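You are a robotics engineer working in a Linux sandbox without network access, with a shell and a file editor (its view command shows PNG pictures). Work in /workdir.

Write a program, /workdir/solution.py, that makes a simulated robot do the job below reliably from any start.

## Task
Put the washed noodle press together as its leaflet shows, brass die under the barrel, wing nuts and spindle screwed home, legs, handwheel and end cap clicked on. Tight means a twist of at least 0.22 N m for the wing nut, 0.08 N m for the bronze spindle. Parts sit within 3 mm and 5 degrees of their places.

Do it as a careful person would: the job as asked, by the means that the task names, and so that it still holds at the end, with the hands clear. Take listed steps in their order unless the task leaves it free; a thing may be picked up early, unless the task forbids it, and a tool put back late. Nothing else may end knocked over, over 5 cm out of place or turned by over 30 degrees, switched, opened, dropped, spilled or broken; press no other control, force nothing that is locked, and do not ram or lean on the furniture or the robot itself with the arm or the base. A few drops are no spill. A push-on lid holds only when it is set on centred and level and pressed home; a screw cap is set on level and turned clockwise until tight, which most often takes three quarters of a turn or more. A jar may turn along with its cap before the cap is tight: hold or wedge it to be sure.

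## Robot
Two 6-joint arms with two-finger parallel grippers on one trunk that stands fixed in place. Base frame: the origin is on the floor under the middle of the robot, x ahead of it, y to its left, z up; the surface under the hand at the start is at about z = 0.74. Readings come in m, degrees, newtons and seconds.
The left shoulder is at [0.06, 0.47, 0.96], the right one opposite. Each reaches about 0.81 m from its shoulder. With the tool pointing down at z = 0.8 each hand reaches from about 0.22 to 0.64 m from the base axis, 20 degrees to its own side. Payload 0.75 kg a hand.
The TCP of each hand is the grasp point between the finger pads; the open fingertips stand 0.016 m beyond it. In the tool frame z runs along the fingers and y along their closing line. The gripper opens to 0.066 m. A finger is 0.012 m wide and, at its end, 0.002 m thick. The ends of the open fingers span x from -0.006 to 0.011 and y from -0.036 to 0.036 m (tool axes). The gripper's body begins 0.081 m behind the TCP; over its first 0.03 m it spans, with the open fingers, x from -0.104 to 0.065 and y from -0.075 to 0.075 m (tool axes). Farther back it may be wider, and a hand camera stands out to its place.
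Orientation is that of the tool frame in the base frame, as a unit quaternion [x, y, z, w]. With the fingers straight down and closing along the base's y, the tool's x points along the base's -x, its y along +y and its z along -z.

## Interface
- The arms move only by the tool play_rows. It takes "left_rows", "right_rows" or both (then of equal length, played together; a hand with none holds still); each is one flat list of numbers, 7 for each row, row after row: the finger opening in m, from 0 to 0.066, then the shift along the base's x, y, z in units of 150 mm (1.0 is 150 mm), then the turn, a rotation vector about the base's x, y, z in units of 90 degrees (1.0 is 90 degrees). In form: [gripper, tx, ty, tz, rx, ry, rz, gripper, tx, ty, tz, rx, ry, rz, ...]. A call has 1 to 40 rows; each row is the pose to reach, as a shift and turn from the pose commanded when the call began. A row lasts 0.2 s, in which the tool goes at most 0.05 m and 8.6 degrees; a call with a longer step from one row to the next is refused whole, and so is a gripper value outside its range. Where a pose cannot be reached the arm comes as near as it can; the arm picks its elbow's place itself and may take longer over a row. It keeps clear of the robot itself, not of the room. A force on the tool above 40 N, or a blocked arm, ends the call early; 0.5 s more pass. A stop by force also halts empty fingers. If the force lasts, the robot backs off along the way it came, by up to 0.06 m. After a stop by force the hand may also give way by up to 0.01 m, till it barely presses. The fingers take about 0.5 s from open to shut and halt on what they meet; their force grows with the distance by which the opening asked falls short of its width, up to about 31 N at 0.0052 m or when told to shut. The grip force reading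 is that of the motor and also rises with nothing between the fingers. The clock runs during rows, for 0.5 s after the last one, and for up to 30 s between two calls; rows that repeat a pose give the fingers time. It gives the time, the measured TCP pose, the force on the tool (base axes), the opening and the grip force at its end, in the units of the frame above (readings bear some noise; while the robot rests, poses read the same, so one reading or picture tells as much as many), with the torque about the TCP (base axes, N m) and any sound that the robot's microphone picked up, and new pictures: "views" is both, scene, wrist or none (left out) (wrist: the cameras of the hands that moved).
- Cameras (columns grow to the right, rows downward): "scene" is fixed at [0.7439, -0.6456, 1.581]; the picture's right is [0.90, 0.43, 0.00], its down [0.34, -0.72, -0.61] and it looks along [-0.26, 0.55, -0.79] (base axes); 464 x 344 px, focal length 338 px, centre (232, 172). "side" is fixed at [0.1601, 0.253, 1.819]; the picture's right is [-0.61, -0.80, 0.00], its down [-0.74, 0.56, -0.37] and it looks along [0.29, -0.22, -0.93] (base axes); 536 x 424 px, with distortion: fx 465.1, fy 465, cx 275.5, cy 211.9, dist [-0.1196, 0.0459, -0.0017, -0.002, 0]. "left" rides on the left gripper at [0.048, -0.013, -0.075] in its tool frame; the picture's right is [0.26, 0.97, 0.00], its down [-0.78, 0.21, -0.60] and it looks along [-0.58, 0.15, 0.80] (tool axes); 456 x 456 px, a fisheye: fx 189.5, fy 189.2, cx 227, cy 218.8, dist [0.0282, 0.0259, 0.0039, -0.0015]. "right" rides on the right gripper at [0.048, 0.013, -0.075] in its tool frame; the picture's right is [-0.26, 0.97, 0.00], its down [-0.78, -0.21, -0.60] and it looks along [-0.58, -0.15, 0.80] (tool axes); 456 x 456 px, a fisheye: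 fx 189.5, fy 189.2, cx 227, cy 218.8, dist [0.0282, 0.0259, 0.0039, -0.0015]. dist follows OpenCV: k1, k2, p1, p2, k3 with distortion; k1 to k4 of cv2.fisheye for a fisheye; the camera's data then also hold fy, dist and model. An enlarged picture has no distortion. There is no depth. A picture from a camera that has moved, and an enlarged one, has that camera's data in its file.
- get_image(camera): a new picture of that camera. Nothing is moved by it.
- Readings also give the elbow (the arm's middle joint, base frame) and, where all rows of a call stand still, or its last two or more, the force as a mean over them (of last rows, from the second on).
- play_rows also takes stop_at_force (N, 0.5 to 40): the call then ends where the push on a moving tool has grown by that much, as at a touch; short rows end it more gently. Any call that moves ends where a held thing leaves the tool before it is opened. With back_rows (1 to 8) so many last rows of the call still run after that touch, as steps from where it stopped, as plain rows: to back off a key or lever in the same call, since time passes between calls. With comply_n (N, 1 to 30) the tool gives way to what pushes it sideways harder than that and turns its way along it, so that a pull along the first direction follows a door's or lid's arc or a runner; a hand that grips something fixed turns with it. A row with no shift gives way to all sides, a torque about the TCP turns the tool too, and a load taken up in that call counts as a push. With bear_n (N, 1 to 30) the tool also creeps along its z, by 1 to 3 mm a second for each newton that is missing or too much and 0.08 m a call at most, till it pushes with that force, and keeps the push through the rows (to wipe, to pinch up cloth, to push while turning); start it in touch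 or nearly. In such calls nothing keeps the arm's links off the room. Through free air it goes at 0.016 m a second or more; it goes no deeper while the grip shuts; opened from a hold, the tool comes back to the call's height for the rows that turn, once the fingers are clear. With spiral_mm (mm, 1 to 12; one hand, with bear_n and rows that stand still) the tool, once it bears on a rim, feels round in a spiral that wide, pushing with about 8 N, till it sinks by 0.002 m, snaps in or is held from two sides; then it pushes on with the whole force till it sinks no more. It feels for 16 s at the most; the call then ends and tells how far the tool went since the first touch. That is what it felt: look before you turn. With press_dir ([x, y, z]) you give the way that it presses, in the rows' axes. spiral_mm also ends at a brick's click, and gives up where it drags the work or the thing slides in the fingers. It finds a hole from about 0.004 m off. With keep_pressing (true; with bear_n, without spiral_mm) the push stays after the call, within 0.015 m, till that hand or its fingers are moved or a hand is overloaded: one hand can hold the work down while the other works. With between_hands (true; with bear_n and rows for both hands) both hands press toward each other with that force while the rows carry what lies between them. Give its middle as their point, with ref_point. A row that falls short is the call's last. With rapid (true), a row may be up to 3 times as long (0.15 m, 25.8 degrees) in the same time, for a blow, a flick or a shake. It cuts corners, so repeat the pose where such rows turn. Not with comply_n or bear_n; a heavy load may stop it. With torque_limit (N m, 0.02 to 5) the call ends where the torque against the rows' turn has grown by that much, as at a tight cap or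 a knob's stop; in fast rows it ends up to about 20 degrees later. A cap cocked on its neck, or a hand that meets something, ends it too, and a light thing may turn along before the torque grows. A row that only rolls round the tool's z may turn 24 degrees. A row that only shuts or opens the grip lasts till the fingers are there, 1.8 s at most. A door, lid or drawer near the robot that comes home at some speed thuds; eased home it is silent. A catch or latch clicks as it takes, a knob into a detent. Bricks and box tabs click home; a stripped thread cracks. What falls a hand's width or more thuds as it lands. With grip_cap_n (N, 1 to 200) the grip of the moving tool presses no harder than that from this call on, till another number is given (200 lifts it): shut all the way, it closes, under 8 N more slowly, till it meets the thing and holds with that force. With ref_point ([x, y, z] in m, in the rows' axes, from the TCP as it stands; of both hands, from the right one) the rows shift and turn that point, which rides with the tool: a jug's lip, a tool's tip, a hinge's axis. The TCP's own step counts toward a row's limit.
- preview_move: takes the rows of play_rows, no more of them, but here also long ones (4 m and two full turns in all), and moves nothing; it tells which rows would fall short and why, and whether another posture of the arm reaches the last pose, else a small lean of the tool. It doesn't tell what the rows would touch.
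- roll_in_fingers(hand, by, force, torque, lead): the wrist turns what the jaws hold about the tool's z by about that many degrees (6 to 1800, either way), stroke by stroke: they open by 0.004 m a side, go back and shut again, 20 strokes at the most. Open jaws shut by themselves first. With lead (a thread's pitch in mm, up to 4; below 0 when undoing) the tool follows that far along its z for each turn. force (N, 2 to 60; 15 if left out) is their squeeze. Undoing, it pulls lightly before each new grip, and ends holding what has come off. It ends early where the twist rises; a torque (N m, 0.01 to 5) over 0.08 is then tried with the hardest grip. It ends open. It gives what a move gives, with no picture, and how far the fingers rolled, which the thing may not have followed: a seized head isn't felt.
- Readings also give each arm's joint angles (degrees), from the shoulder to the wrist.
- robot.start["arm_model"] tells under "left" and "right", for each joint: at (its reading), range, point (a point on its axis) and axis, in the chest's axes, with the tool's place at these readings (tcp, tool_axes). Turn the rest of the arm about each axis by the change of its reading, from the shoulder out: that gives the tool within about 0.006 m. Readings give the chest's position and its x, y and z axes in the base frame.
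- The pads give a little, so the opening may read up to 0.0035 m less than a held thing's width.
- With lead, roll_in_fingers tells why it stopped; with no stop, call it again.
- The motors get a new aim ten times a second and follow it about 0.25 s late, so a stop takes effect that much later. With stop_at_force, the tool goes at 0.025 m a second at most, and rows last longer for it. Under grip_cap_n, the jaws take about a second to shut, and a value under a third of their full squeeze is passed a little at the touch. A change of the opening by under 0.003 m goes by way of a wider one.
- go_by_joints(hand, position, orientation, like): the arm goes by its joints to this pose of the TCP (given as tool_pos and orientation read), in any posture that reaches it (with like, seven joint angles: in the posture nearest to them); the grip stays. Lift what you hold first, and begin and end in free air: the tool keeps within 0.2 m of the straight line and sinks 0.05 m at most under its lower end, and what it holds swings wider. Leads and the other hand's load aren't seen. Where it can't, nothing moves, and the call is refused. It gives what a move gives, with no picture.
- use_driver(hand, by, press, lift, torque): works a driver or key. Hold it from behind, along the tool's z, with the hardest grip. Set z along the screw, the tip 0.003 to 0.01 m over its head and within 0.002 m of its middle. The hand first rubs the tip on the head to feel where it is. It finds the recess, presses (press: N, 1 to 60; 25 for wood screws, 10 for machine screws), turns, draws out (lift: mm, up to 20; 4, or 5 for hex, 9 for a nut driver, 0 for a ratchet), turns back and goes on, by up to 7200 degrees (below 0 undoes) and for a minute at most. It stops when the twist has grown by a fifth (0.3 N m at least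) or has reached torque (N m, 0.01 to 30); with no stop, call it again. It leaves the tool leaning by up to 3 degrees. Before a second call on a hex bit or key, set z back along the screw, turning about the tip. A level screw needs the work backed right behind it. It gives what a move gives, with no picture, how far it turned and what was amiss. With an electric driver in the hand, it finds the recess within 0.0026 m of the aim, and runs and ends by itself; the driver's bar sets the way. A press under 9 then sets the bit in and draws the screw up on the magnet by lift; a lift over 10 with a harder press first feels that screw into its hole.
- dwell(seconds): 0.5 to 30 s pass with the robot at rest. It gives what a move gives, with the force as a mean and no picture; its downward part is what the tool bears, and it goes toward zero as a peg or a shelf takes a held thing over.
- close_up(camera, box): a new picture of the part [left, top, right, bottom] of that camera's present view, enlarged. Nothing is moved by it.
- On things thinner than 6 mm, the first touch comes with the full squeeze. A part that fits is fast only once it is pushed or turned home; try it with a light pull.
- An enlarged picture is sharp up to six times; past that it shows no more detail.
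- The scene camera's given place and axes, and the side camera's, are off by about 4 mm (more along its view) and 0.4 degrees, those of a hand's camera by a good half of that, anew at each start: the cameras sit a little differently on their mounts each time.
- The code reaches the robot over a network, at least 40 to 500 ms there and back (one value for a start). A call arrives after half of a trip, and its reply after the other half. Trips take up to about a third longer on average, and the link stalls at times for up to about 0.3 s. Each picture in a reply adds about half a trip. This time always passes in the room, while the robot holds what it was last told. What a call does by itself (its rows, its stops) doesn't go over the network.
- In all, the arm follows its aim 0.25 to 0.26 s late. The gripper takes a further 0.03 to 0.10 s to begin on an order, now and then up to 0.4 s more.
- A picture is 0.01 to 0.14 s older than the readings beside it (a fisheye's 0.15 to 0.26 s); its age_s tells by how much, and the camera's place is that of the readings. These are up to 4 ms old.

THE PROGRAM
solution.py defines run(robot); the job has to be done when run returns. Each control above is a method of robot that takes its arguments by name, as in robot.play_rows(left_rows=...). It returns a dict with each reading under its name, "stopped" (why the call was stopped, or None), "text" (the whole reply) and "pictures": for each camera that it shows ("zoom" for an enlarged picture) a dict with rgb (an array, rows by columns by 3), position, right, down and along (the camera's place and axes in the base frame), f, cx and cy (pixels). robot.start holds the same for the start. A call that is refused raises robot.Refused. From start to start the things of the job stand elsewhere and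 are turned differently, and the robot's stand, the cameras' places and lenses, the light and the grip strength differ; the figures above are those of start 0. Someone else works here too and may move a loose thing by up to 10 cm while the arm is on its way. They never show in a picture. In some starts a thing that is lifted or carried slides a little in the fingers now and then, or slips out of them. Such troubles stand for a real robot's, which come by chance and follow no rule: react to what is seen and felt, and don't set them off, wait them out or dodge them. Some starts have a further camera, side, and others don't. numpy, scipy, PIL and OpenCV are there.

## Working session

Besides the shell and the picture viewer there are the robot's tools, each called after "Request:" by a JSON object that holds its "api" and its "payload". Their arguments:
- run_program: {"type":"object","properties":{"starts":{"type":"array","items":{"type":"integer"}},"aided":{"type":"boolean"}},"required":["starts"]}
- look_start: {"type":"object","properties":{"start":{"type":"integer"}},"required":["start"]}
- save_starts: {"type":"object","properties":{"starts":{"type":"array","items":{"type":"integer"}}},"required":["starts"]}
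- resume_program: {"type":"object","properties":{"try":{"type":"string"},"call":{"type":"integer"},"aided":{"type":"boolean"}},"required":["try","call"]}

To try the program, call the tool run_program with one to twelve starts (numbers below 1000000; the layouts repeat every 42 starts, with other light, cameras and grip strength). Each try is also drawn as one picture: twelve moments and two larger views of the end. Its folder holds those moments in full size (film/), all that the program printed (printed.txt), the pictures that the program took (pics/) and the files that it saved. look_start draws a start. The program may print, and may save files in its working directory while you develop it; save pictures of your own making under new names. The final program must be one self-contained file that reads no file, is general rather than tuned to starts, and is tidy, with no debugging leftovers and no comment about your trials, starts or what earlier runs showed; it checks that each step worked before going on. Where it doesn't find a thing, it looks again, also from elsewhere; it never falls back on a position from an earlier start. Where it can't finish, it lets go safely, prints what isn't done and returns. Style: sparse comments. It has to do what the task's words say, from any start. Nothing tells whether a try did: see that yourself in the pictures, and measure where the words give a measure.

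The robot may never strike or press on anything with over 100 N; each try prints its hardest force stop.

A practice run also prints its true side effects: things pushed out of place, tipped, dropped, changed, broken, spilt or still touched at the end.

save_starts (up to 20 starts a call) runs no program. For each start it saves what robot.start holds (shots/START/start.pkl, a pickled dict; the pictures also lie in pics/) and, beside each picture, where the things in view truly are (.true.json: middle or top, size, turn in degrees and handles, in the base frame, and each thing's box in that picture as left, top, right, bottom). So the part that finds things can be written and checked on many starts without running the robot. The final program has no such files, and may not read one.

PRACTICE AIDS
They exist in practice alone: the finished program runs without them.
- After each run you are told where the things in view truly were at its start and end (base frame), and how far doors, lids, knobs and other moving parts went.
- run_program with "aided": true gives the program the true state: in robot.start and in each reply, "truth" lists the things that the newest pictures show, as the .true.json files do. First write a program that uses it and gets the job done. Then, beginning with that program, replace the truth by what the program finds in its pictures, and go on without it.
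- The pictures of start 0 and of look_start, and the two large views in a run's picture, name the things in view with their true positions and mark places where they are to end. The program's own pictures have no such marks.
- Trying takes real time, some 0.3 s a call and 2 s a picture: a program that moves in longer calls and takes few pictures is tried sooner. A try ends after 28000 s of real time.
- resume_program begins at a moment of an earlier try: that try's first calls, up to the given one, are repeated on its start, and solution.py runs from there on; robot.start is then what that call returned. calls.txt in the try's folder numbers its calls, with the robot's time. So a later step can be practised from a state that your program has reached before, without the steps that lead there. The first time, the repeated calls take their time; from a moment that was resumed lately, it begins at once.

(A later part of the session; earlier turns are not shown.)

```bash
cd /workdir; cat src/c_vision.py src/d_arm.py
```

```text
# ---------------------------------------------------------------- pictures and edge fitting

class View:
    """A picture with its lens and the best known pose of its camera."""

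    def __init__(self, picture):
        self.rgb = np.ascontiguousarray(picture["rgb"])
        self.size = np.array(self.rgb.shape[1::-1])
        self.focal = np.array([picture["f"], picture.get("fy", picture["f"])], float)
        self.centre = np.array([picture["cx"], picture["cy"]], float) - PIXEL_MIDDLE
        self.model, self.dist = picture.get("model"), picture.get("dist")
        axes = np.array([picture["right"], picture["down"], picture["along"]], float).T
        self.given = frame(picture["position"], Rotation.from_matrix(axes).as_matrix())
        self.pose = self.given.copy()
        self.blockers = []
        self._slopes = None

    @property
    def eye(self):
        return self.pose[:3, 3]

    def lens(self, Q):
        z = Q[..., 2:]
        if self.model == "fisheye":
            r = np.linalg.norm(Q[..., :2], axis=-1, keepdims=True) + 1e-12
            t = np.arctan2(r, z)
            k, s = self.dist, t * t
            uv = Q[..., :2] * (t * (1 + s * (k[0] + s * (k[1] + s * (k[2] + s * k[3])))) / r)
        else:
            uv = Q[..., :2] / np.maximum(z, 1e-4)
            if self.model == "radial":
                k1, k2, p1, p2, k3 = self.dist
                u, v = np.clip(uv[..., 0], -1.3, 1.3), np.clip(uv[..., 1], -1.3, 1.3)
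                s = u * u + v * v
                g = 1 + s * (k1 + s * (k2 + s * k3))
                uv = np.stack([u * g + 2 * p1 * u * v + p2 * (s + 2 * u * u), v * g + p1 * (s + 2 * v * v) + 2 * p2 * u * v], -1)
        return uv * self.focal + self.centre

    def project(self, P):
        return self.lens((np.asarray(P) - self.eye) @ self.pose[:3, :3])

    def inside(self, uv, margin=3):
        ok = np.all((uv > margin) & (uv < self.size - 1 - margin), -1)
        if self.model == "fisheye":
            ok &= np.linalg.norm(uv - self.centre, axis=-1) < 0.47 * self.size[0] - margin
        return ok

    @property
    def slopes(self):
        if self._slopes is None:
            image = cv2.GaussianBlur(np.sqrt(self.rgb.astype(np.float32) + 20) * 20, (0, 0), 0.8)
            self._slopes = [cv2.Sobel(image, cv2.CV_32F, 1 - k, k, ksize=3, scale=1 / 8) for k in (0, 1)]
        return self._slopes

    def strength(self, uv, normal):
        """Colour change across the normal at pixels uv (N, K, 2), damped where the change runs another way."""
        uv = uv.astype(np.float32)
        gx, gy = (cv2.remap(g, uv, None, cv2.INTER_LINEAR) for g in self.slopes)
        nx, ny = (normal[:, k, None, None].astype(np.float32) for k in (0, 1))
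        across, along = ((gx * nx + gy * ny) ** 2).mean(-1), ((gy * nx - gx * ny) ** 2).mean(-1)
        return np.sqrt(across) * (across / (across + along + 0.05)) ** 2

    def colours(self, P):
        uv = self.project(P).astype(np.float32)
        return cv2.remap(self.rgb, uv.reshape(1, -1, 2), None, cv2.INTER_LINEAR)[0].astype(float)

    def hidden(self, P, others):
        """Which points lie behind the given (shape, pose, margin) bodies or behind the robot."""
        hidden = np.zeros(len(P), bool)
        ray = self.eye - P
        length_sq = (ray ** 2).sum(1) + 1e-12
        for shape, T, grow in list(others) + self.blockers:
            to = apply(T, shape.middle) - P
            near = to - ray * np.clip((to * ray).sum(1) / length_sq, 0, 1)[:, None]
            test = np.nonzero(~hidden & ((near ** 2).sum(1) < (shape.radius + grow) ** 2))[0]
            if len(test):
                back = inv(T)
                hidden[test] = shape.hides(apply(back, P[test]), apply(back, self.eye), grow)
        return hidden

    def visible_edges(self, shape, T, others=()):
        P, D = shape.edges(apply(inv(T), self.eye))
        P, D = apply(T, P), D @ T[:3, :3].T
        keep = self.inside(self.project(P))
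        P, D = P[keep], D[keep]
        keep = ~self.hidden(P, [(shape, T, -0.12 * MM), *others])
        return P[keep], D[keep]


class Edges:
    """Model edge points of one view, with the picture's edges found along their normals."""

    PEAKS = 6

    def __init__(self, view, P, D):
        self.view, self.P = view, P
        self.uv = view.project(P)
        jac = np.stack([view.project(P + e * 1e-5) - self.uv for e in np.eye(3)], -1) / 1e-5
        self.tangent = unit(np.einsum("nij,nj->ni", jac, D))
        self.normal = self.tangent[:, ::-1] * [1, -1]
        self.pull = np.einsum("ni,nij->nj", self.normal, jac)

    def jacobian(self, pivot):
        return np.c_[self.pull, np.cross(self.P - pivot, self.pull)]

    def search(self, reach):
        steps = np.arange(-reach - 1, reach + 2.0)
        line = self.uv[:, None] + steps[None, :, None] * self.normal[:, None]
        g = sum(self.view.strength(line + k * self.tangent[:, None], self.normal) for k in (-1.5, 0, 1.5)) / 3
        a, b, c = g[:, :-2], g[:, 1:-1], g[:, 2:]
        peak = (b >= a) & (b > c) & self.view.inside(line[:, 1:-1], 1)
        worth = np.where(peak, b * b / (b * b + 2.0 ** 2) * (0.6 + 0.4 * b / (b + 10)), 0)
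        where = steps[1:-1] + 0.5 * (a - c) / np.minimum(a - 2 * b + c, -1e-6) * peak
        order = np.argsort(-worth, 1)[:, :self.PEAKS + reach // 4]
        return np.take_along_axis(where, order, 1), np.take_along_axis(worth, order, 1)


def solve_edges(J, where, worth, start, reach, rng):
    """The change x, in units of its prior's spread, that lays the model edges (moving by J x) on found ones."""
    size = J.shape[1]
    per_point = min(1.0, 120 / len(J))

    def merit(x, width):
        miss = (where - (J @ x)[:, None]) / width
        return (worth * np.exp(-0.5 * miss * miss)).max(1).sum() * per_point - 0.25 * np.sum((x + start) ** 2)

    def settle(x, widths):
        for width in widths:
            w = worth * np.exp(-0.5 * ((where - (J @ x)[:, None]) / width) ** 2)
            total = w.sum(1)
            aim = (w * where).sum(1) / (total + 1e-9)
            weight = total / (total + 0.15) * worth.max(1) * per_point / max(width, 1.0) ** 2
            H = (J.T * weight) @ J + np.eye(size)
            x = np.linalg.solve(H, J.T @ (weight * aim) - start)
        return x, H

    seeds = [np.zeros(size)]
    if reach > 6:
        cells = np.arange(-reach - 2, reach + 3)
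        rows = np.arange(len(J))[::max(1, len(J) // 200)]
        cloud = rng.normal(size=(1200, size)) * rng.uniform(0.2, 1.4, (1200, 1)) - start
        for width in np.geomspace(reach / 6, 1.3, 4):
            table = (worth[rows, None] * np.exp(-0.5 * ((where[rows, None] - cells[:, None]) / width) ** 2)).max(2)
            table = (table - 0.7 * table.mean(1, keepdims=True)).astype(np.float32)
            index = np.clip(np.rint(cloud @ J[rows].T).astype(int) + reach + 2, 0, len(cells) - 1)
            score = table[np.arange(len(rows)), index].mean(1) * 120 - 0.25 * ((cloud + start) ** 2).sum(1)
            best = cloud[np.argsort(-score)[:24]]
            step = np.linalg.cholesky(np.linalg.inv(J[rows].T @ J[rows] / len(rows) / width ** 2 + 4 * np.eye(size)))
            jitter = rng.normal(size=(600, size)) @ step.T * rng.uniform(0.1, 0.9, (600, 1))
            cloud = np.vstack([best, np.repeat(best, 25, 0) + jitter])
        seeds += list(best[:12:3])
    tries = [settle(x, (2.0, 1.5, 1.2, 1.0, 0.8, 0.8)) for x in seeds]
    x, H = max(tries, key=lambda t: merit(t[0], 0.9))
    miss = np.abs(where - (J @ x)[:, None])
    return x, H, float((worth * (miss < 1.3)).max(1).mean())


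class Fit:
    """A fitted pose, its covariance as shift and turn about pivot, and how well the edges agreed."""

    def __init__(self, pose, cov=None, pivot=None, quality=0.0, count=0):
        self.pose, self.cov, self.pivot, self.quality, self.count = pose, cov, pivot, quality, count


def fit_pose(T, spread, pivot, edges_at, sign, rounds=3, most=40):
    """Refines T within spread (6 x n) about pivot; edges_at(T) gives the Edges that move with it, or against it."""
    rng = np.random.default_rng(1)
    x, fit = np.zeros(spread.shape[1]), Fit(T)
    for k in range(rounds):
        groups = [e for e in edges_at(fit.pose) if len(e.P)]
        if sum(len(e.P) for e in groups) < 12:
            return Fit(T)
        J = sign * np.vstack([e.jacobian(pivot + spread[:3] @ x) for e in groups]) @ spread
        reach = int(np.clip(2.5 * np.percentile(np.linalg.norm(J, axis=1), 80), 4, most))
        reach = min(reach, (most, 9, 4)[min(k, 2)])
        found = [e.search(reach) for e in groups]
        step, H, quality = solve_edges(J, np.vstack([f[0] for f in found]), np.vstack([f[1] for f in found]), x, reach, rng)
        x = x + step
        fit = Fit(nudged(T, spread @ x, pivot), spread @ np.linalg.inv(H) @ spread.T, pivot, quality, len(J))
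    return fit


def thinned(P, D, most):
    keep = np.linspace(0, len(P) - 1, most).astype(int) if len(P) > most else slice(None)
    return P[keep], D[keep]


def fit_body(views, shape, T, spread, others=(), **options):
    def edges_at(pose):
        return [Edges(v, *evenly(v, *v.visible_edges(shape, pose, others), 260)) for v in views]

    return fit_pose(T, spread, apply(T, shape.middle), edges_at, 1, **options)


def spread_of(shift, turn):
    """Columns of independent errors: shift in mm and turn in degrees, each one number or three."""
    S = np.diag(np.r_[np.broadcast_to(shift, 3) * MM, np.broadcast_to(turn, 3) * DEG])
    return S[:, np.diag(S) > 0]


def fit_camera(views, bodies, T, spread, extra=(), **options):
    """Refines the pose T that the views' cameras ride on, from the edges of known (shape, pose) bodies."""
    mounts = [inv(T) @ v.pose for v in views]
    riders = [[(s, inv(T) @ pose, grow) for s, pose, grow in v.blockers] for v in views]

    def carry(pose):
        for v, mount, rider in zip(views, mounts, riders):
            v.pose, v.blockers = pose @ mount, [(s, pose @ local, grow) for s, local, grow in rider]

    def edges_at(pose):
        carry(pose)
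        groups = []
        for v in views:
            seen = [v.visible_edges(s, at, [(o, p, -0.12 * MM) for o, p in bodies if p is not at] + list(extra)) for s, at in bodies]
            groups.append(Edges(v, *evenly(v, np.vstack([p for p, _ in seen]), np.vstack([d for _, d in seen]), 500)))
        return groups

    fit = fit_pose(T, spread, T[:3, 3], edges_at, -1, **options)
    carry(fit.pose)
    return fit


def evenly(view, P, D, most):
    """Edge points thinned so that none crowd in the picture."""
    if len(P):
        cell = np.floor(view.project(P) / 4).astype(int)
        keep = np.sort(np.unique(cell[:, 0] * 4096 + cell[:, 1], return_index=True)[1])
        P, D = P[keep], D[keep]
    return thinned(P, D, most)




# ---------------------------------------------------------------- arms

OPEN = 0.066
JOINT_ZEROS = np.array([0, -78.795, -11.19, 0, -0.04, 0])
FRICTION = np.array([0.13, 1.15, 0.42, 0.1, 0.14, 0.1]) * DEG
SAG = np.array([0, 0.2, 0.09, 0.65, 0.65, 0]) * DEG
GIVE = np.array([0.37, 0.2, 0.1, 0.6, 0.65, 4.5]) * DEG
JOINT_LIMITS = np.array([[-170, -170, 3, -170, -100, -174], [170, -9.1, 165, 170, 125, 174]]) * DEG
STILL = np.array([0.015, 0.015, 0.03, 0.04, 0.03, 0.04]) * DEG
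OFFSET_SPREAD = np.array([1.3, 1.3, 1.3, 3, 3, 2.5]) * DEG
LINK_MASSES = (0.8, 0.7, 0.2, 0.7)


class Setback(Exception):
    """A step did not go as planned."""


class Stopped(Setback):
    """A move ended early."""


class Stuck(Setback):
    """No move is found that has reach and room."""


def jacobian_at(shoulder, q):
    T, points, axes = forward(shoulder, q)
    return T, np.r_[np.cross(axes, T[:3, 3] - points).T, axes.T]


def weight_torques(shoulder, q):
    T, P, A = forward(shoulder, q)
    centres = [(P[1] + P[2]) / 2, (P[2] + P[3]) / 2, P[4], P[5] + 0.08 * T[:3, 2]]
    loads = list(zip(LINK_MASSES, centres, (2, 3, 4, 6)))
    return np.array([sum(m * 9.8 * np.cross(UP, c - P[j]) @ A[j] for m, c, k in loads if k > j) for j in range(6)])


class Misreading:
    """Learns how the true tool pose differs from the read one: joint offsets plus a part that varies with posture."""

    def __init__(self, shoulder):
        self.shoulder, self.samples, self.solved = shoulder, [], None

    def rigid_part(self):
        """The joints' offsets and the shoulder's shift."""
        if self.solved is None:
            return np.zeros(6), np.zeros(3)
        x = self.solved[1].T @ self.solved[3]
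        return x[:6] * OFFSET_SPREAD, x[6:9] * 7 * MM

    def features(self, q):
        T, J = jacobian_at(self.shoulder, q)
        slide = np.r_[np.eye(3), np.zeros((3, 3))]
        return np.hstack([J * OFFSET_SPREAD, slide * 7 * MM, slide @ T[:3, :3] * 2 * MM])

    def kernel(self, qa, Fa, qb, Fb):
        apart = (((qa[:, None] - qb[None]) / [0.3, 0.35, 0.5, 0.6, 0.6, 1.0]) ** 2).sum(-1)
        local = np.diag([2.2 * MM] * 3 + [0.55 * DEG] * 3) ** 2
        return Fa @ Fb.T + np.kron(0.85 * np.exp(-0.5 * apart) + 0.15 * np.exp(-8 * apart), local)

    def add(self, q, error, cov):
        noise = cov + np.diag([0.35 * MM] * 3 + [0.1 * DEG] * 3) ** 2
        self.samples = [s for s in self.samples if np.abs(s[0] - q).max() > 0.05][-45:] + [(q, self.features(q), error, noise)]
        qs, F = np.array([s[0] for s in self.samples]), np.vstack([s[1] for s in self.samples])
        K = self.kernel(qs, F, qs, F)
        for i, s in enumerate(self.samples):
            K[6 * i:6 * i + 6, 6 * i:6 * i + 6] += s[3]
        K = np.linalg.inv(K)
        self.solved = qs, F, K, K @ np.concatenate([s[2] for s in self.samples])

    def predict(self, q):
        F = self.features(q)
        cov = self.kernel(q[None], F, q[None], F)
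        if self.solved is None:
            return np.zeros(6), cov
        qs, Fs, K, weights = self.solved
        cross = self.kernel(q[None], F, qs, Fs)
        return cross @ weights, cov - cross @ K @ cross.T


class Arm:
    """One arm. Its moves are aimed at read poses, and lead each joint by the lag that its friction causes."""

    def __init__(self, link, hand):
        self.link, self.hand = link, hand
        start = link.last
        self.shoulder = np.array(start["arm_model"][hand]["point"][1]) + np.round(start["chest position"], 3)
        self.signs = np.array([-1, 1, 1, -1, 1, -1]) if hand == "left" else np.ones(6)
        self.misreading = Misreading(self.shoulder)
        self.command = self.reported
        self.opening = OPEN
        self.learned = np.zeros((2, 6))
        self.held, self.load = None, 0.0
        self.eye = start["pictures"][hand]
        self.mount = self.find_mount()

    def reading(self, name):
        return self.link.last[f"{self.hand}_{name}"]

    @property
    def reported(self):
        return frame(self.reading("tool_pos"), Rotation.from_quat(self.reading("orientation")).as_matrix())

    @property
    def angles(self):
        """The joint angles that agree best with the angles and the pose as read."""
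        q = (np.delete(self.reading("joint angles"), 2) * self.signs + JOINT_ZEROS) * DEG
        T, J = jacobian_at(self.shoulder, q)
        weights = 1 / np.array([0.12 * MM] * 3 + [0.09 * DEG] * 3)
        J = J * weights[:, None]
        return q + np.linalg.solve(J.T @ J + np.eye(6) / (0.03 * DEG) ** 2, J.T @ (gap(T, self.reported) * weights))

    @property
    def read(self):
        return self.pose_at(self.angles)

    @property
    def width(self):
        return float(self.reading("gripper_width"))

    @property
    def twist(self):
        """The torque about the fingers' own axis, where the arm has least friction."""
        return float(np.dot(self.reading("moment"), self.reported[:3, 2]))

    def joints(self, T):
        return joints_for(self.shoulder, T)

    def pose_at(self, q):
        return forward(self.shoulder, q)[0]

    def true_of(self, T):
        return nudged(T, self.misreading.predict(self.joints(T))[0])

    def read_of(self, T):
        guess = T
        for _ in range(3):
            guess = nudged(T, -self.misreading.predict(self.joints(guess))[0])
        return guess

    def true_joints(self, T):
        """The joint readings, roughly, for any array of true tool poses."""
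        offsets, shift = self.misreading.rigid_part()
        return joints_for(self.shoulder + shift, T) - offsets

    def rough_pose(self, q):
        offsets, shift = self.misreading.rigid_part()
        return forward(self.shoulder + shift, q + offsets)[0]

    def margin(self, T):
        return reach_margin(self.true_joints(T))

    def forearm(self, T):
        """Points under and beside the forearm for an array of tool poses."""
        _, points, axes = forward(self.shoulder, self.joints(T))
        below = np.cross(axes[2], axes[3])
        ring = np.stack([below, axes[2], -axes[2], unit(below + axes[2]), unit(below - axes[2])], 1) * 0.038
        return np.concatenate([(points[3] - axes[3] * back)[:, None] + ring for back in np.arange(0, 0.2, 0.025)], 1)

    def lags(self, q):
        """Command minus joint angle while each joint runs down (row 0) or up (row 1)."""
        load = weight_torques(self.shoulder, q)
        friction = FRICTION + np.eye(6)[1] * 0.12 * DEG * (load[1] - 7)
        sag = self.give(q, self.load * UP) - load * SAG
        return np.array([sag - friction, sag + friction]) + self.learned

    def give(self, q, force):
        """How far the joints yield when the tool exerts a force (and torque)."""
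        return jacobian_at(self.shoulder, q)[1][:len(force)].T @ force * GIVE

    def resync(self):
        """Makes the commanded pose known again, and holds the arm where it is."""
        q = self.angles
        T = self.pose_at(np.clip(q + self.lags(q).mean(0), *JOINT_LIMITS))
        self.command = self.read
        self.link.call("go_by_joints", hand=self.hand, position=T[:3, 3].tolist(), like=list(self.reading("joint angles")),
                       orientation=Rotation.from_matrix(T[:3, :3]).as_quat().tolist())
        self.command = T

    def play(self, poses, openings=None, **options):
        """Plays commanded poses, with further rows between any that lie too far apart."""
        openings = [self.opening] * len(poses) if openings is None else openings
        steps, last = [], self.command
        for T, opening in zip(poses, openings):
            d = gap(last, T)
            count = int(max(norm(d[:3]) / 0.047, norm(d[3:]) / (8.2 * DEG))) + 1
            steps += [(nudged(last, d * (k + 1) / count), opening) for k in range(count)]
            last = T
        while steps:
            rows = []
            for T, opening in steps[:40]:
                d = gap(self.command, T)
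                if norm(d[3:]) > 170 * DEG:
                    break
                rows += [float(opening), *(d[:3] / 0.15).tolist(), *(d[3:] / (90 * DEG)).tolist()]
            (T, self.opening), steps = steps[len(rows) // 7 - 1], steps[len(rows) // 7:]
            reply = self.link.call("play_rows", **{f"{self.hand}_rows": rows}, **options)
            self.command = T
            if reply["stopped"] or "out of reach" in reply["text"]:
                self.resync()
                raise Stopped(f"the {self.hand} arm was stopped ({reply['stopped'] or 'out of reach'})")
        return reply

    def follow(self, path, learn=True, force=(0, 0, 0), **options):
        """Runs through joint angles, one set to a row, after a row that takes up the friction; bears with force."""
        q = self.angles
        lead, ways, poses = self.joints(self.command) - q - self.give(q, force), np.zeros(6), []
        for target in path:
            (low, high), give = self.lags(target), self.give(target, force)
            moves = np.abs(target - q) > STILL
            ways = np.where(moves, np.sign(target - q), ways)
            before, lead = lead, np.where(ways > 0, high, np.where(ways < 0, low, lead))
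            if not poses and np.abs(lead - before)[1:3].max() > 0.5 * DEG:
                poses.append(self.pose_at(q + give + before + 0.85 * (lead - before)))
            q = np.where(moves, target, q)
            poses.append(self.pose_at(np.clip(target + give + lead, *JOINT_LIMITS)))
        reply = self.play(poses, **options)
        if learn:
            miss = np.clip(target - self.angles, -0.5 * FRICTION, 0.5 * FRICTION)
            for j in np.nonzero(ways)[0]:
                self.learned[int(ways[j] > 0), j] += miss[j] * (0.6 if j == 1 else 0.3)
        return reply

    def line(self, *poses, pace=5 * MM, **options):
        """Goes straight to one read pose after the other, slowing toward each."""
        start, path = self.read, []
        for T in poses:
            d = gap(start, T)
            count = int(max(norm(d[:3]), norm(d[3:]) * 0.15) / pace) + 2
            path += [self.joints(nudged(start, d * (1 - (1 - k / count) ** 2))) for k in range(1, count + 1)]
            start = T
        return self.follow(path, **options)

    def lift(self, height):
        """Lifts what the fingers hold, and weighs it by how far the arm falls short."""
        aim = shifted(self.read, height * UP)
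        self.line(aim, learn=False)
        q = self.angles
        sink = (jacobian_at(self.shoulder, q)[1] @ self.give(q, UP))[2]
        self.load = float(np.clip(self.load + (aim[2, 3] - self.read[2, 3]) / sink, 0, 8))

    def push(self, q, forces, **options):
        """Leans on what the hand touches at joint angles q with one force (and torque) after the other."""
        low, high = self.lags(q)
        poses = []
        for force in forces:
            give = self.give(q, force)
            command = q + give + (low + high) / 2 + np.clip(2 * give, (low - high) / 2, (high - low) / 2)
            poses.append(self.pose_at(np.clip(command, *JOINT_LIMITS)))
        return self.play(poses, **options)

    def grip(self, *openings, force=200):
        self.play([self.command] * (len(openings) + 1), openings + openings[-1:], grip_cap_n=force)

    def views(self, *balls, whole=False):
        """The hand camera's pictures of (centre, radius) balls, placed where the hand is believed, and that pose."""
        self.link.call("dwell", seconds=0.6)
        lens, tool = View(self.eye), self.true_of(self.read)
        lens.pose = tool @ self.mount
        views = [self.link.enlarged(self.hand, lens, *ball) for ball in balls]
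        if whole:
            views.append(View(self.link.call("get_image", camera=self.hand)["pictures"][self.hand]))
        tool = self.true_of(self.read)
        for view in views:
            view.pose, view.blockers = tool @ self.mount, hand_bodies(tool, self.width + 2 * MM, 1.5 * MM)
        return views, tool

    def find_mount(self):
        """Places the camera on the hand by the outlines of the open fingers."""
        view = View(self.eye)
        view.pose = inv(self.reported) @ view.given
        outline = Shape()
        for side in (-1, 1):
            for a, b in FINGER_OUTLINE:
                ends = (np.array([a, b]) + [0, self.width / MM / 2, 0]) * [1, side, 1]
                outline.line(*ends, count=int(norm(ends[1] - ends[0]) / 2) + 1)

        def edges_at(pose):
            view.pose = pose
            return [Edges(view, outline.points, outline.tangents)]

        fit = fit_pose(view.pose, spread_of([2, 2, 3], 0.25), view.eye, edges_at, -1, rounds=4)
        return fit.pose


class Link:
    """The robot and its latest readings."""

    def __init__(self, robot):
        self.robot, self.last, self.sounds = robot, dict(robot.start), []

    def call(self, name, **arguments):
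        try:
            reply = getattr(self.robot, name)(**arguments)
        except self.robot.Refused as refusal:
            raise Setback(f"{name} was refused: {refusal}") from None
        self.last.update(reply)
        for line in reply["text"].splitlines():
            if line.startswith("heard"):
                self.sounds += re.findall("snap|pop|crack|thud", line)
        DEV.call(name, arguments, reply)  # dev
        return reply

    def enlarged(self, camera, view, centre, radius):
        """An enlarged picture that holds the ball round centre."""
        ray = unit(centre - view.eye)
        side = unit(np.cross(ray, view.pose[:3, 1]))
        ring = [np.cos(a) * side + np.sin(a) * np.cross(ray, side) for a in np.arange(8) * np.pi / 4]
        uv = view.project(centre + radius * np.array(ring))
        low, high = np.clip(uv.min(0), 0, view.size - 20), np.clip(uv.max(0), 20, view.size)
        box = [int(v) for v in np.r_[low, np.maximum(high, low + 20)]]
        return View(self.call("close_up", camera=camera, box=box)["pictures"]["zoom"])
```

```bash
cd /workdir; cat src/e_search.py
```

```text
# ---------------------------------------------------------------- finding the parts

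# Brightness, red against green and blue against green, as logarithms relative to the bench:
# the dull and the glossy look of each paint, and the spread about them.
PAINTS = {
    "white": ((0.15, 0.22, -0.14), (0.6, 0.25, -0.15), (0.3, 0.12, 0.11)),
    "grey": ((-0.1, 0.17, -0.1), (0.45, 0.24, -0.14), (0.35, 0.1, 0.09)),
    "black": ((-1.3, 0.18, -0.06), (-0.5, 0.2, -0.08), (0.4, 0.14, 0.11)),
    "brass": ((-0.4, 0.38, -0.95), (0.1, 0.28, -0.55), (0.45, 0.17, 0.22)),
    "bronze": ((-0.9, 0.5, -0.55), (0.1, 0.45, -0.65), (0.5, 0.22, 0.3)),
    "orange": ((-0.25, 0.65, -0.6), (0.05, 0.45, -0.47), (0.4, 0.18, 0.16)),
    "green": ((-0.55, -0.22, -0.31), (-0.1, 0.02, -0.16), (0.35, 0.12, 0.08)),
    "blue": ((-0.3, -0.36, 0.36), (0.05, -0.06, 0.14), (0.3, 0.15, 0.09)),
    "red": ((-0.8, 1.5, -0.27), (0.0, 0.58, -0.11), (0.5, 0.25, 0.16)),
    "mirror": ((-0.6, -0.07, 0.05), (-0.1, 0.15, -0.07), (0.4, 0.15, 0.11)),
    "bench": ((-0.6, -0.06, 0.05), (0.2, 0.09, -0.05), (0.2, 0.1, 0.075)),
    "steel": ((-1.0, 0.15, -0.05), (0.4, 0.2, -0.11), (0.4, 0.12, 0.1)),
}


class Kind:
    """A sort of part: its shape, paint, how many there are, and after what turn it looks the same."""

    def __init__(self, name, shape, paint, count=1, period=0.0, rests=0.0):
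        self.name, self.shape, self.paint, self.count = name, SHAPES[shape], paint, count
        self.period, self.rests = period * DEG, BENCH + rests
        low, high = self.shape.low, self.shape.high
        P = np.random.default_rng(0).uniform(low - [0.012, 0.012, 0], high + [0.012, 0.012, 0], (9000, 3))
        d = self.shape.distance(P)
        self.inner, self.outer = P[d < max(d.min() / 2, -2 * MM)][:40], P[(d > 4 * MM) & (d < 10 * MM)][:160]
        self.size = float(max(high[:2]))
        self.large = self.size > 0.06
        self.faintest = 0.3 if paint == "steel" else 0.42


KINDS = {k.name: k for k in (
    Kind("base", "base", "green", period=360), Kind("table", "table", "grey", period=180),
    Kind("yoke", "yoke", "green", period=180), Kind("handwheel", "wheel", "red"), Kind("dish", "dish", "white"),
    Kind("seal", "seal", "orange", rests=0.01), Kind("lid", "lid", "blue"), Kind("barrel", "barrel", "mirror"),
    Kind("piston", "piston", "white"), Kind("brass die", "die", "brass"), Kind("black die", "die", "black"),
    Kind("white die", "die", "white"), Kind("spindle", "spindle", "bronze"), Kind("holder", "holder", "white", period=90),
    Kind("leg", "leg", "mirror", 4), Kind("end cap", "cap", "black"), Kind("wing nut", "nut", "steel", 2, period=180))}

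WORK_AREA = np.array([[0.27, -0.45], [0.75, 0.53]])


def grid(xs, ys, z):
    return np.stack(np.broadcast_arrays(xs[:, None], ys[None], z), -1)


def bench_colour(view):
    P = grid(np.arange(*WORK_AREA[:, 0], 0.006), np.arange(*WORK_AREA[:, 1], 0.006), BENCH).reshape(-1, 3)
    P = P[view.inside(view.project(P))]
    c = view.colours(P) if len(P) else np.zeros((0, 3))
    c = c[(c[:, 2] > 1.12 * c[:, 0] + 4) & (c[:, 2] > 0.9 * c[:, 1])]
    return np.median(c, 0).astype(np.float32) if len(c) > 20 else None


def tones_of(rgb, bench):
    f = np.log((rgb.astype(np.float32) + 12) / (bench + 12))
    return np.stack([f.mean(-1), f[..., 0] - f[..., 1], f[..., 2] - f[..., 1]], -1)


def paint_match(tones, paint):
    dull, glossy, spread = np.array(PAINTS[paint], np.float32)
    d, run = (tones - dull) / spread, (glossy - dull) / spread
    d -= np.clip(d @ run / (run @ run), 0, 1)[..., None] * run
    return np.exp(-0.5 * np.minimum(np.einsum("...i,...i", d, d), 6) ** 2)


class Sheet:
    """What one camera sees, laid flat on the bench at a pixel to the millimetre."""

    CORNER, SIZE, WAYS = np.array([0.16, -0.58]), (720, 1240), 8

    def __init__(self, views):
        self.eye = views[0].eye.copy()
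        self.weight = np.zeros(self.SIZE, np.float32)
        self.tones = np.zeros(self.SIZE + (3,), np.float16)
        self.lines = np.zeros((self.WAYS,) + self.SIZE, np.int8)
        self.painted = None
        for view in views:
            self.add(view)
        self.bands = np.array([cv2.blur(cv2.dilate(line.astype(np.int16), np.ones((7, 7))), (5, 5)) for line in self.lines], np.int8)

    @classmethod
    def places(cls):
        return grid(*(cls.CORNER[k] + np.arange(cls.SIZE[k]) * MM for k in (0, 1)), 0.0)

    def add(self, view):
        P = grid(*(self.CORNER[k] + (np.arange(0, self.SIZE[k], 4) + 1.5) * MM for k in (0, 1)), BENCH)
        uv = view.project(P)
        seen, bench = view.inside(uv), bench_colour(view)
        seen[seen] = ~view.hidden(P[seen], [])
        if seen.sum() < 50 or bench is None:
            return
        du, dv = np.gradient(uv, axis=(0, 1))
        sharp = np.sqrt(np.abs(du[..., 0] * dv[..., 1] - du[..., 1] * dv[..., 0])) / 4
        rows, cols = np.nonzero(seen)
        part = np.s_[rows.min():rows.max() + 1, cols.min():cols.max() + 1]
        area = tuple(slice(s.start * 4, s.stop * 4) for s in part)

        def fine(a):
            return cv2.resize(a[part].astype(np.float32), None, fx=4, fy=4)

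        weight = fine(np.minimum(sharp, 1 + sharp / 20)) * (fine(seen) > 0.99)
        rgb = cv2.remap(view.rgb, fine(uv), None, cv2.INTER_LINEAR, borderMode=cv2.BORDER_REPLICATE)
        tones = tones_of(rgb, bench)
        image = cv2.GaussianBlur(tones * np.float32([1, 0.6, 0.6]), (0, 0), 0.7)
        gx, gy = (cv2.Sobel(image, cv2.CV_32F, k, 1 - k, ksize=3, scale=1 / 8) for k in (0, 1))
        xx, xy, yy = ((a * b).sum(-1) for a, b in ((gx, gx), (gx, gy), (gy, gy)))
        total = xx + yy + 1e-9
        level = total / (total + (0.04 * np.clip(weight, 0.4, 1)) ** 2)
        better = weight > self.weight[area]
        for k in range(self.WAYS):
            c, s = np.cos(k * np.pi / self.WAYS), np.sin(k * np.pi / self.WAYS)
            line = (level * ((c * c * yy - 2 * c * s * xy + s * s * xx) / total) ** 4).astype(np.float32)
            line = cv2.dilate(line, np.ones((2, 2))) - cv2.GaussianBlur(line, (0, 0), 5)
            self.lines[k][area][better] = (line[better] * 120).astype(np.int8)
        self.tones[area][better], self.weight[area][better] = tones[better], weight[better]

    def cast(self, P):
        """Where points fall on the sheet, and how far that moves when they do."""
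        gain = (self.eye[2] - BENCH) / np.maximum(self.eye[2] - P[..., 2:], 0.01)
        return (self.eye[:2] + (P[..., :2] - self.eye[:2]) * gain - self.CORNER) / MM, gain / MM

    def cover(self, shape, T):
        """Takes what a known thing hides out of the search."""
        a = np.arange(24) * np.pi / 12
        for at, z0, z1, half, boxy, _ in shape.solids:
            ring = np.c_[np.cos(a), np.sin(a)]
            ring = at + (np.sign(ring + 1e-6) if boxy else ring) * (half + 2.5 * MM)
            P = apply(T, np.vstack([np.c_[ring, 0 * a + z] for z in (z0, z1 + 2 * MM)]))
            cv2.fillConvexPoly(self.weight, cv2.convexHull(np.clip(self.cast(P)[0][:, ::-1], -4e3, 4e3).astype(np.int32)), 0)

    def paint(self, paint):
        if self.painted is None or self.painted[0] != paint:
            half = paint_match(self.tones[::2, ::2].astype(np.float32), paint)
            self.painted = paint, cv2.resize(half, None, fx=2, fy=2)
        return self.painted[1]

    def cells(self, P, moves):
        at, gain = self.cast(P)
        at = (at.astype(np.float32) + 0.5 + gain.astype(np.float32) * moves[:, None].astype(np.float32)).astype(np.int32)
        return np.clip(at[..., 0], 0, self.SIZE[0] - 1) * self.SIZE[1] + np.clip(at[..., 1], 0, self.SIZE[1] - 1)

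    def mean(self, values, cells, offset=0):
        w = self.weight.ravel()[cells]
        known = w > 0
        return (values.ravel()[cells + offset] * known).sum(1) / np.maximum(known.sum(1), 0.6 * cells.shape[1] + 1e-6), w.mean(1)

    def score(self, kind, T, moves, rough=False):
        """How well the part at T, moved by each of moves, agrees with the sheet; and how well that is seen."""
        shape, paint, eye = kind.shape, self.paint(kind.paint), apply(inv(T), self.eye)
        inner, weight = self.mean(paint, self.cells(apply(T, kind.inner), moves))
        beside = ~shape.hides(kind.outer + 0.3 * unit(kind.outer - eye), eye, 3 * MM)
        outer = self.mean(paint, self.cells(apply(T, kind.outer[beside][:30]), moves))[0] if beside.any() else 0
        P, D = thinned(*shape.edges(eye), 150)
        keep = ~shape.hides(P, eye, -0.12 * MM)
        P, D = thinned(apply(T, P[keep]), D[keep] @ T[:3, :3].T, 90 if kind.large else 60)
        run = self.cast(P + D * MM)[0] - self.cast(P)[0]
        way = np.rint(np.arctan2(run[:, 1], run[:, 0]) * self.WAYS / np.pi).astype(int) % self.WAYS
        edges = self.mean(self.bands if rough else self.lines, self.cells(P, moves), way * self.weight.size)[0] / 120
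        return edges + 0.5 * inner - (0.35 * outer if kind.paint != "mirror" else 0), weight


def weighed(scores, weights):
    """The cameras' common verdict; glare in one of them does not outvote a clear view."""
    scores, weights = np.array(scores), np.array(weights) ** 2
    mean = (scores * weights).sum(0) / np.maximum(weights.sum(0), 0.1)
    return np.maximum(mean, (scores * (weights > 0.2)).max(0) - 0.1)


def scan(sheets, kind, area):
    """The places in the area where the part might stand, best first."""
    large = kind.large
    step = 5 * MM if large else 2 * MM
    xs, ys = (np.arange(*area[:, k], step) for k in (0, 1))
    places = grid(xs, ys, 0.0)[..., :2]
    turns = np.arange(0, min(kind.period, np.pi), (6 if large else 30) * DEG) if kind.period else [0.0]
    scores, weights = np.zeros((2, len(sheets), len(turns), len(xs), len(ys)), np.float32)
    for n, sheet in enumerate(sheets):
        span = int(max((0.35 if large else 0.22) * (sheet.eye[2] - BENCH), 0.05) / step)
        for i, j in itertools.product(range(0, len(xs), span), range(0, len(ys), span)):
            tile = places[i:i + span, j:j + span]
            centre = tile.mean((0, 1))
            moves = (tile - centre).reshape(-1, 2)
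            cells = sheet.cells(apply(flat(*centre, kind.rests), kind.inner[:10] * [0.3 if large else 1, 0.3 if large else 1, 1]), moves)
            match, weight = sheet.mean(sheet.paint(kind.paint), cells)
            weights[n, :, i:i + span, j:j + span] = weight.reshape(tile.shape[:2])
            rows, cols = np.nonzero(match.reshape(tile.shape[:2]) > 0.25)
            for k, turn in enumerate(turns if len(rows) else []):
                moves = tile[rows, cols] - centre
                scores[n, k, i + rows, j + cols] = sheet.score(kind, flat(*centre, kind.rests, turn), moves, large)[0]
        for k in range(0 if large else len(turns)):
            scores[n, k] = cv2.dilate(scores[n, k], np.ones((3, 3)))
    total = weighed(scores, weights)
    best, found = cv2.GaussianBlur(total.max(0), (3, 3), 0.6), []
    for _ in range(kind.count + (2 if large else 3)):
        i, j = np.unravel_index(best.argmax(), best.shape)
        if best[i, j] > 0.12:
            found.append(flat(*places[i, j], kind.rests, turns[total[:, i, j].argmax()]))
        best[np.linalg.norm(places - places[i, j], axis=-1) < max(0.012, 0.3 * kind.size)] = 0
    return found


def sharpen(sheets, kind, T):
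    """The best pose near T, and its score."""
    large = kind.large
    steps = np.arange(-8, 8.1, 1.33) if large else np.arange(-5, 5.1)
    moves = grid(steps * MM, steps * MM, 0.0)[..., :2].reshape(-1, 2)
    turns = np.arange(-6, 6.1, 1.5) if large else np.arange(-24, 25, 8) if kind.period else np.zeros(1)
    scores, weights, poses = [], [], []
    for sheet in sheets:
        tries = [sheet.score(kind, spin(T, turn * DEG), moves) for turn in turns]
        k, n = np.unravel_index(np.argmax([score for score, _ in tries]), (len(turns), len(moves)))
        scores.append(tries[k][0][n])
        weights.append(tries[k][1][n])
        poses.append([*moves[n], turns[k] * DEG])
    x, y, turn = np.average(poses, 0, np.array(weights) ** 2 * np.maximum(scores, 0.01) ** 4 + 1e-12)
    return float(weighed(scores, weights)), spin(shifted(T, [x, y, 0]), turn)


def search(sheets, kind, area=WORK_AREA):
    """Scores and poses of the likeliest places of the part, best first."""
    starts = scan(sheets, kind, area)
    if kind.period > np.pi:
        starts = [spin(T, k * np.pi) for T in starts[:3] for k in range(2)]
    return sorted((sharpen(sheets, kind, T) for T in starts), key=lambda found: -found[0])
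```

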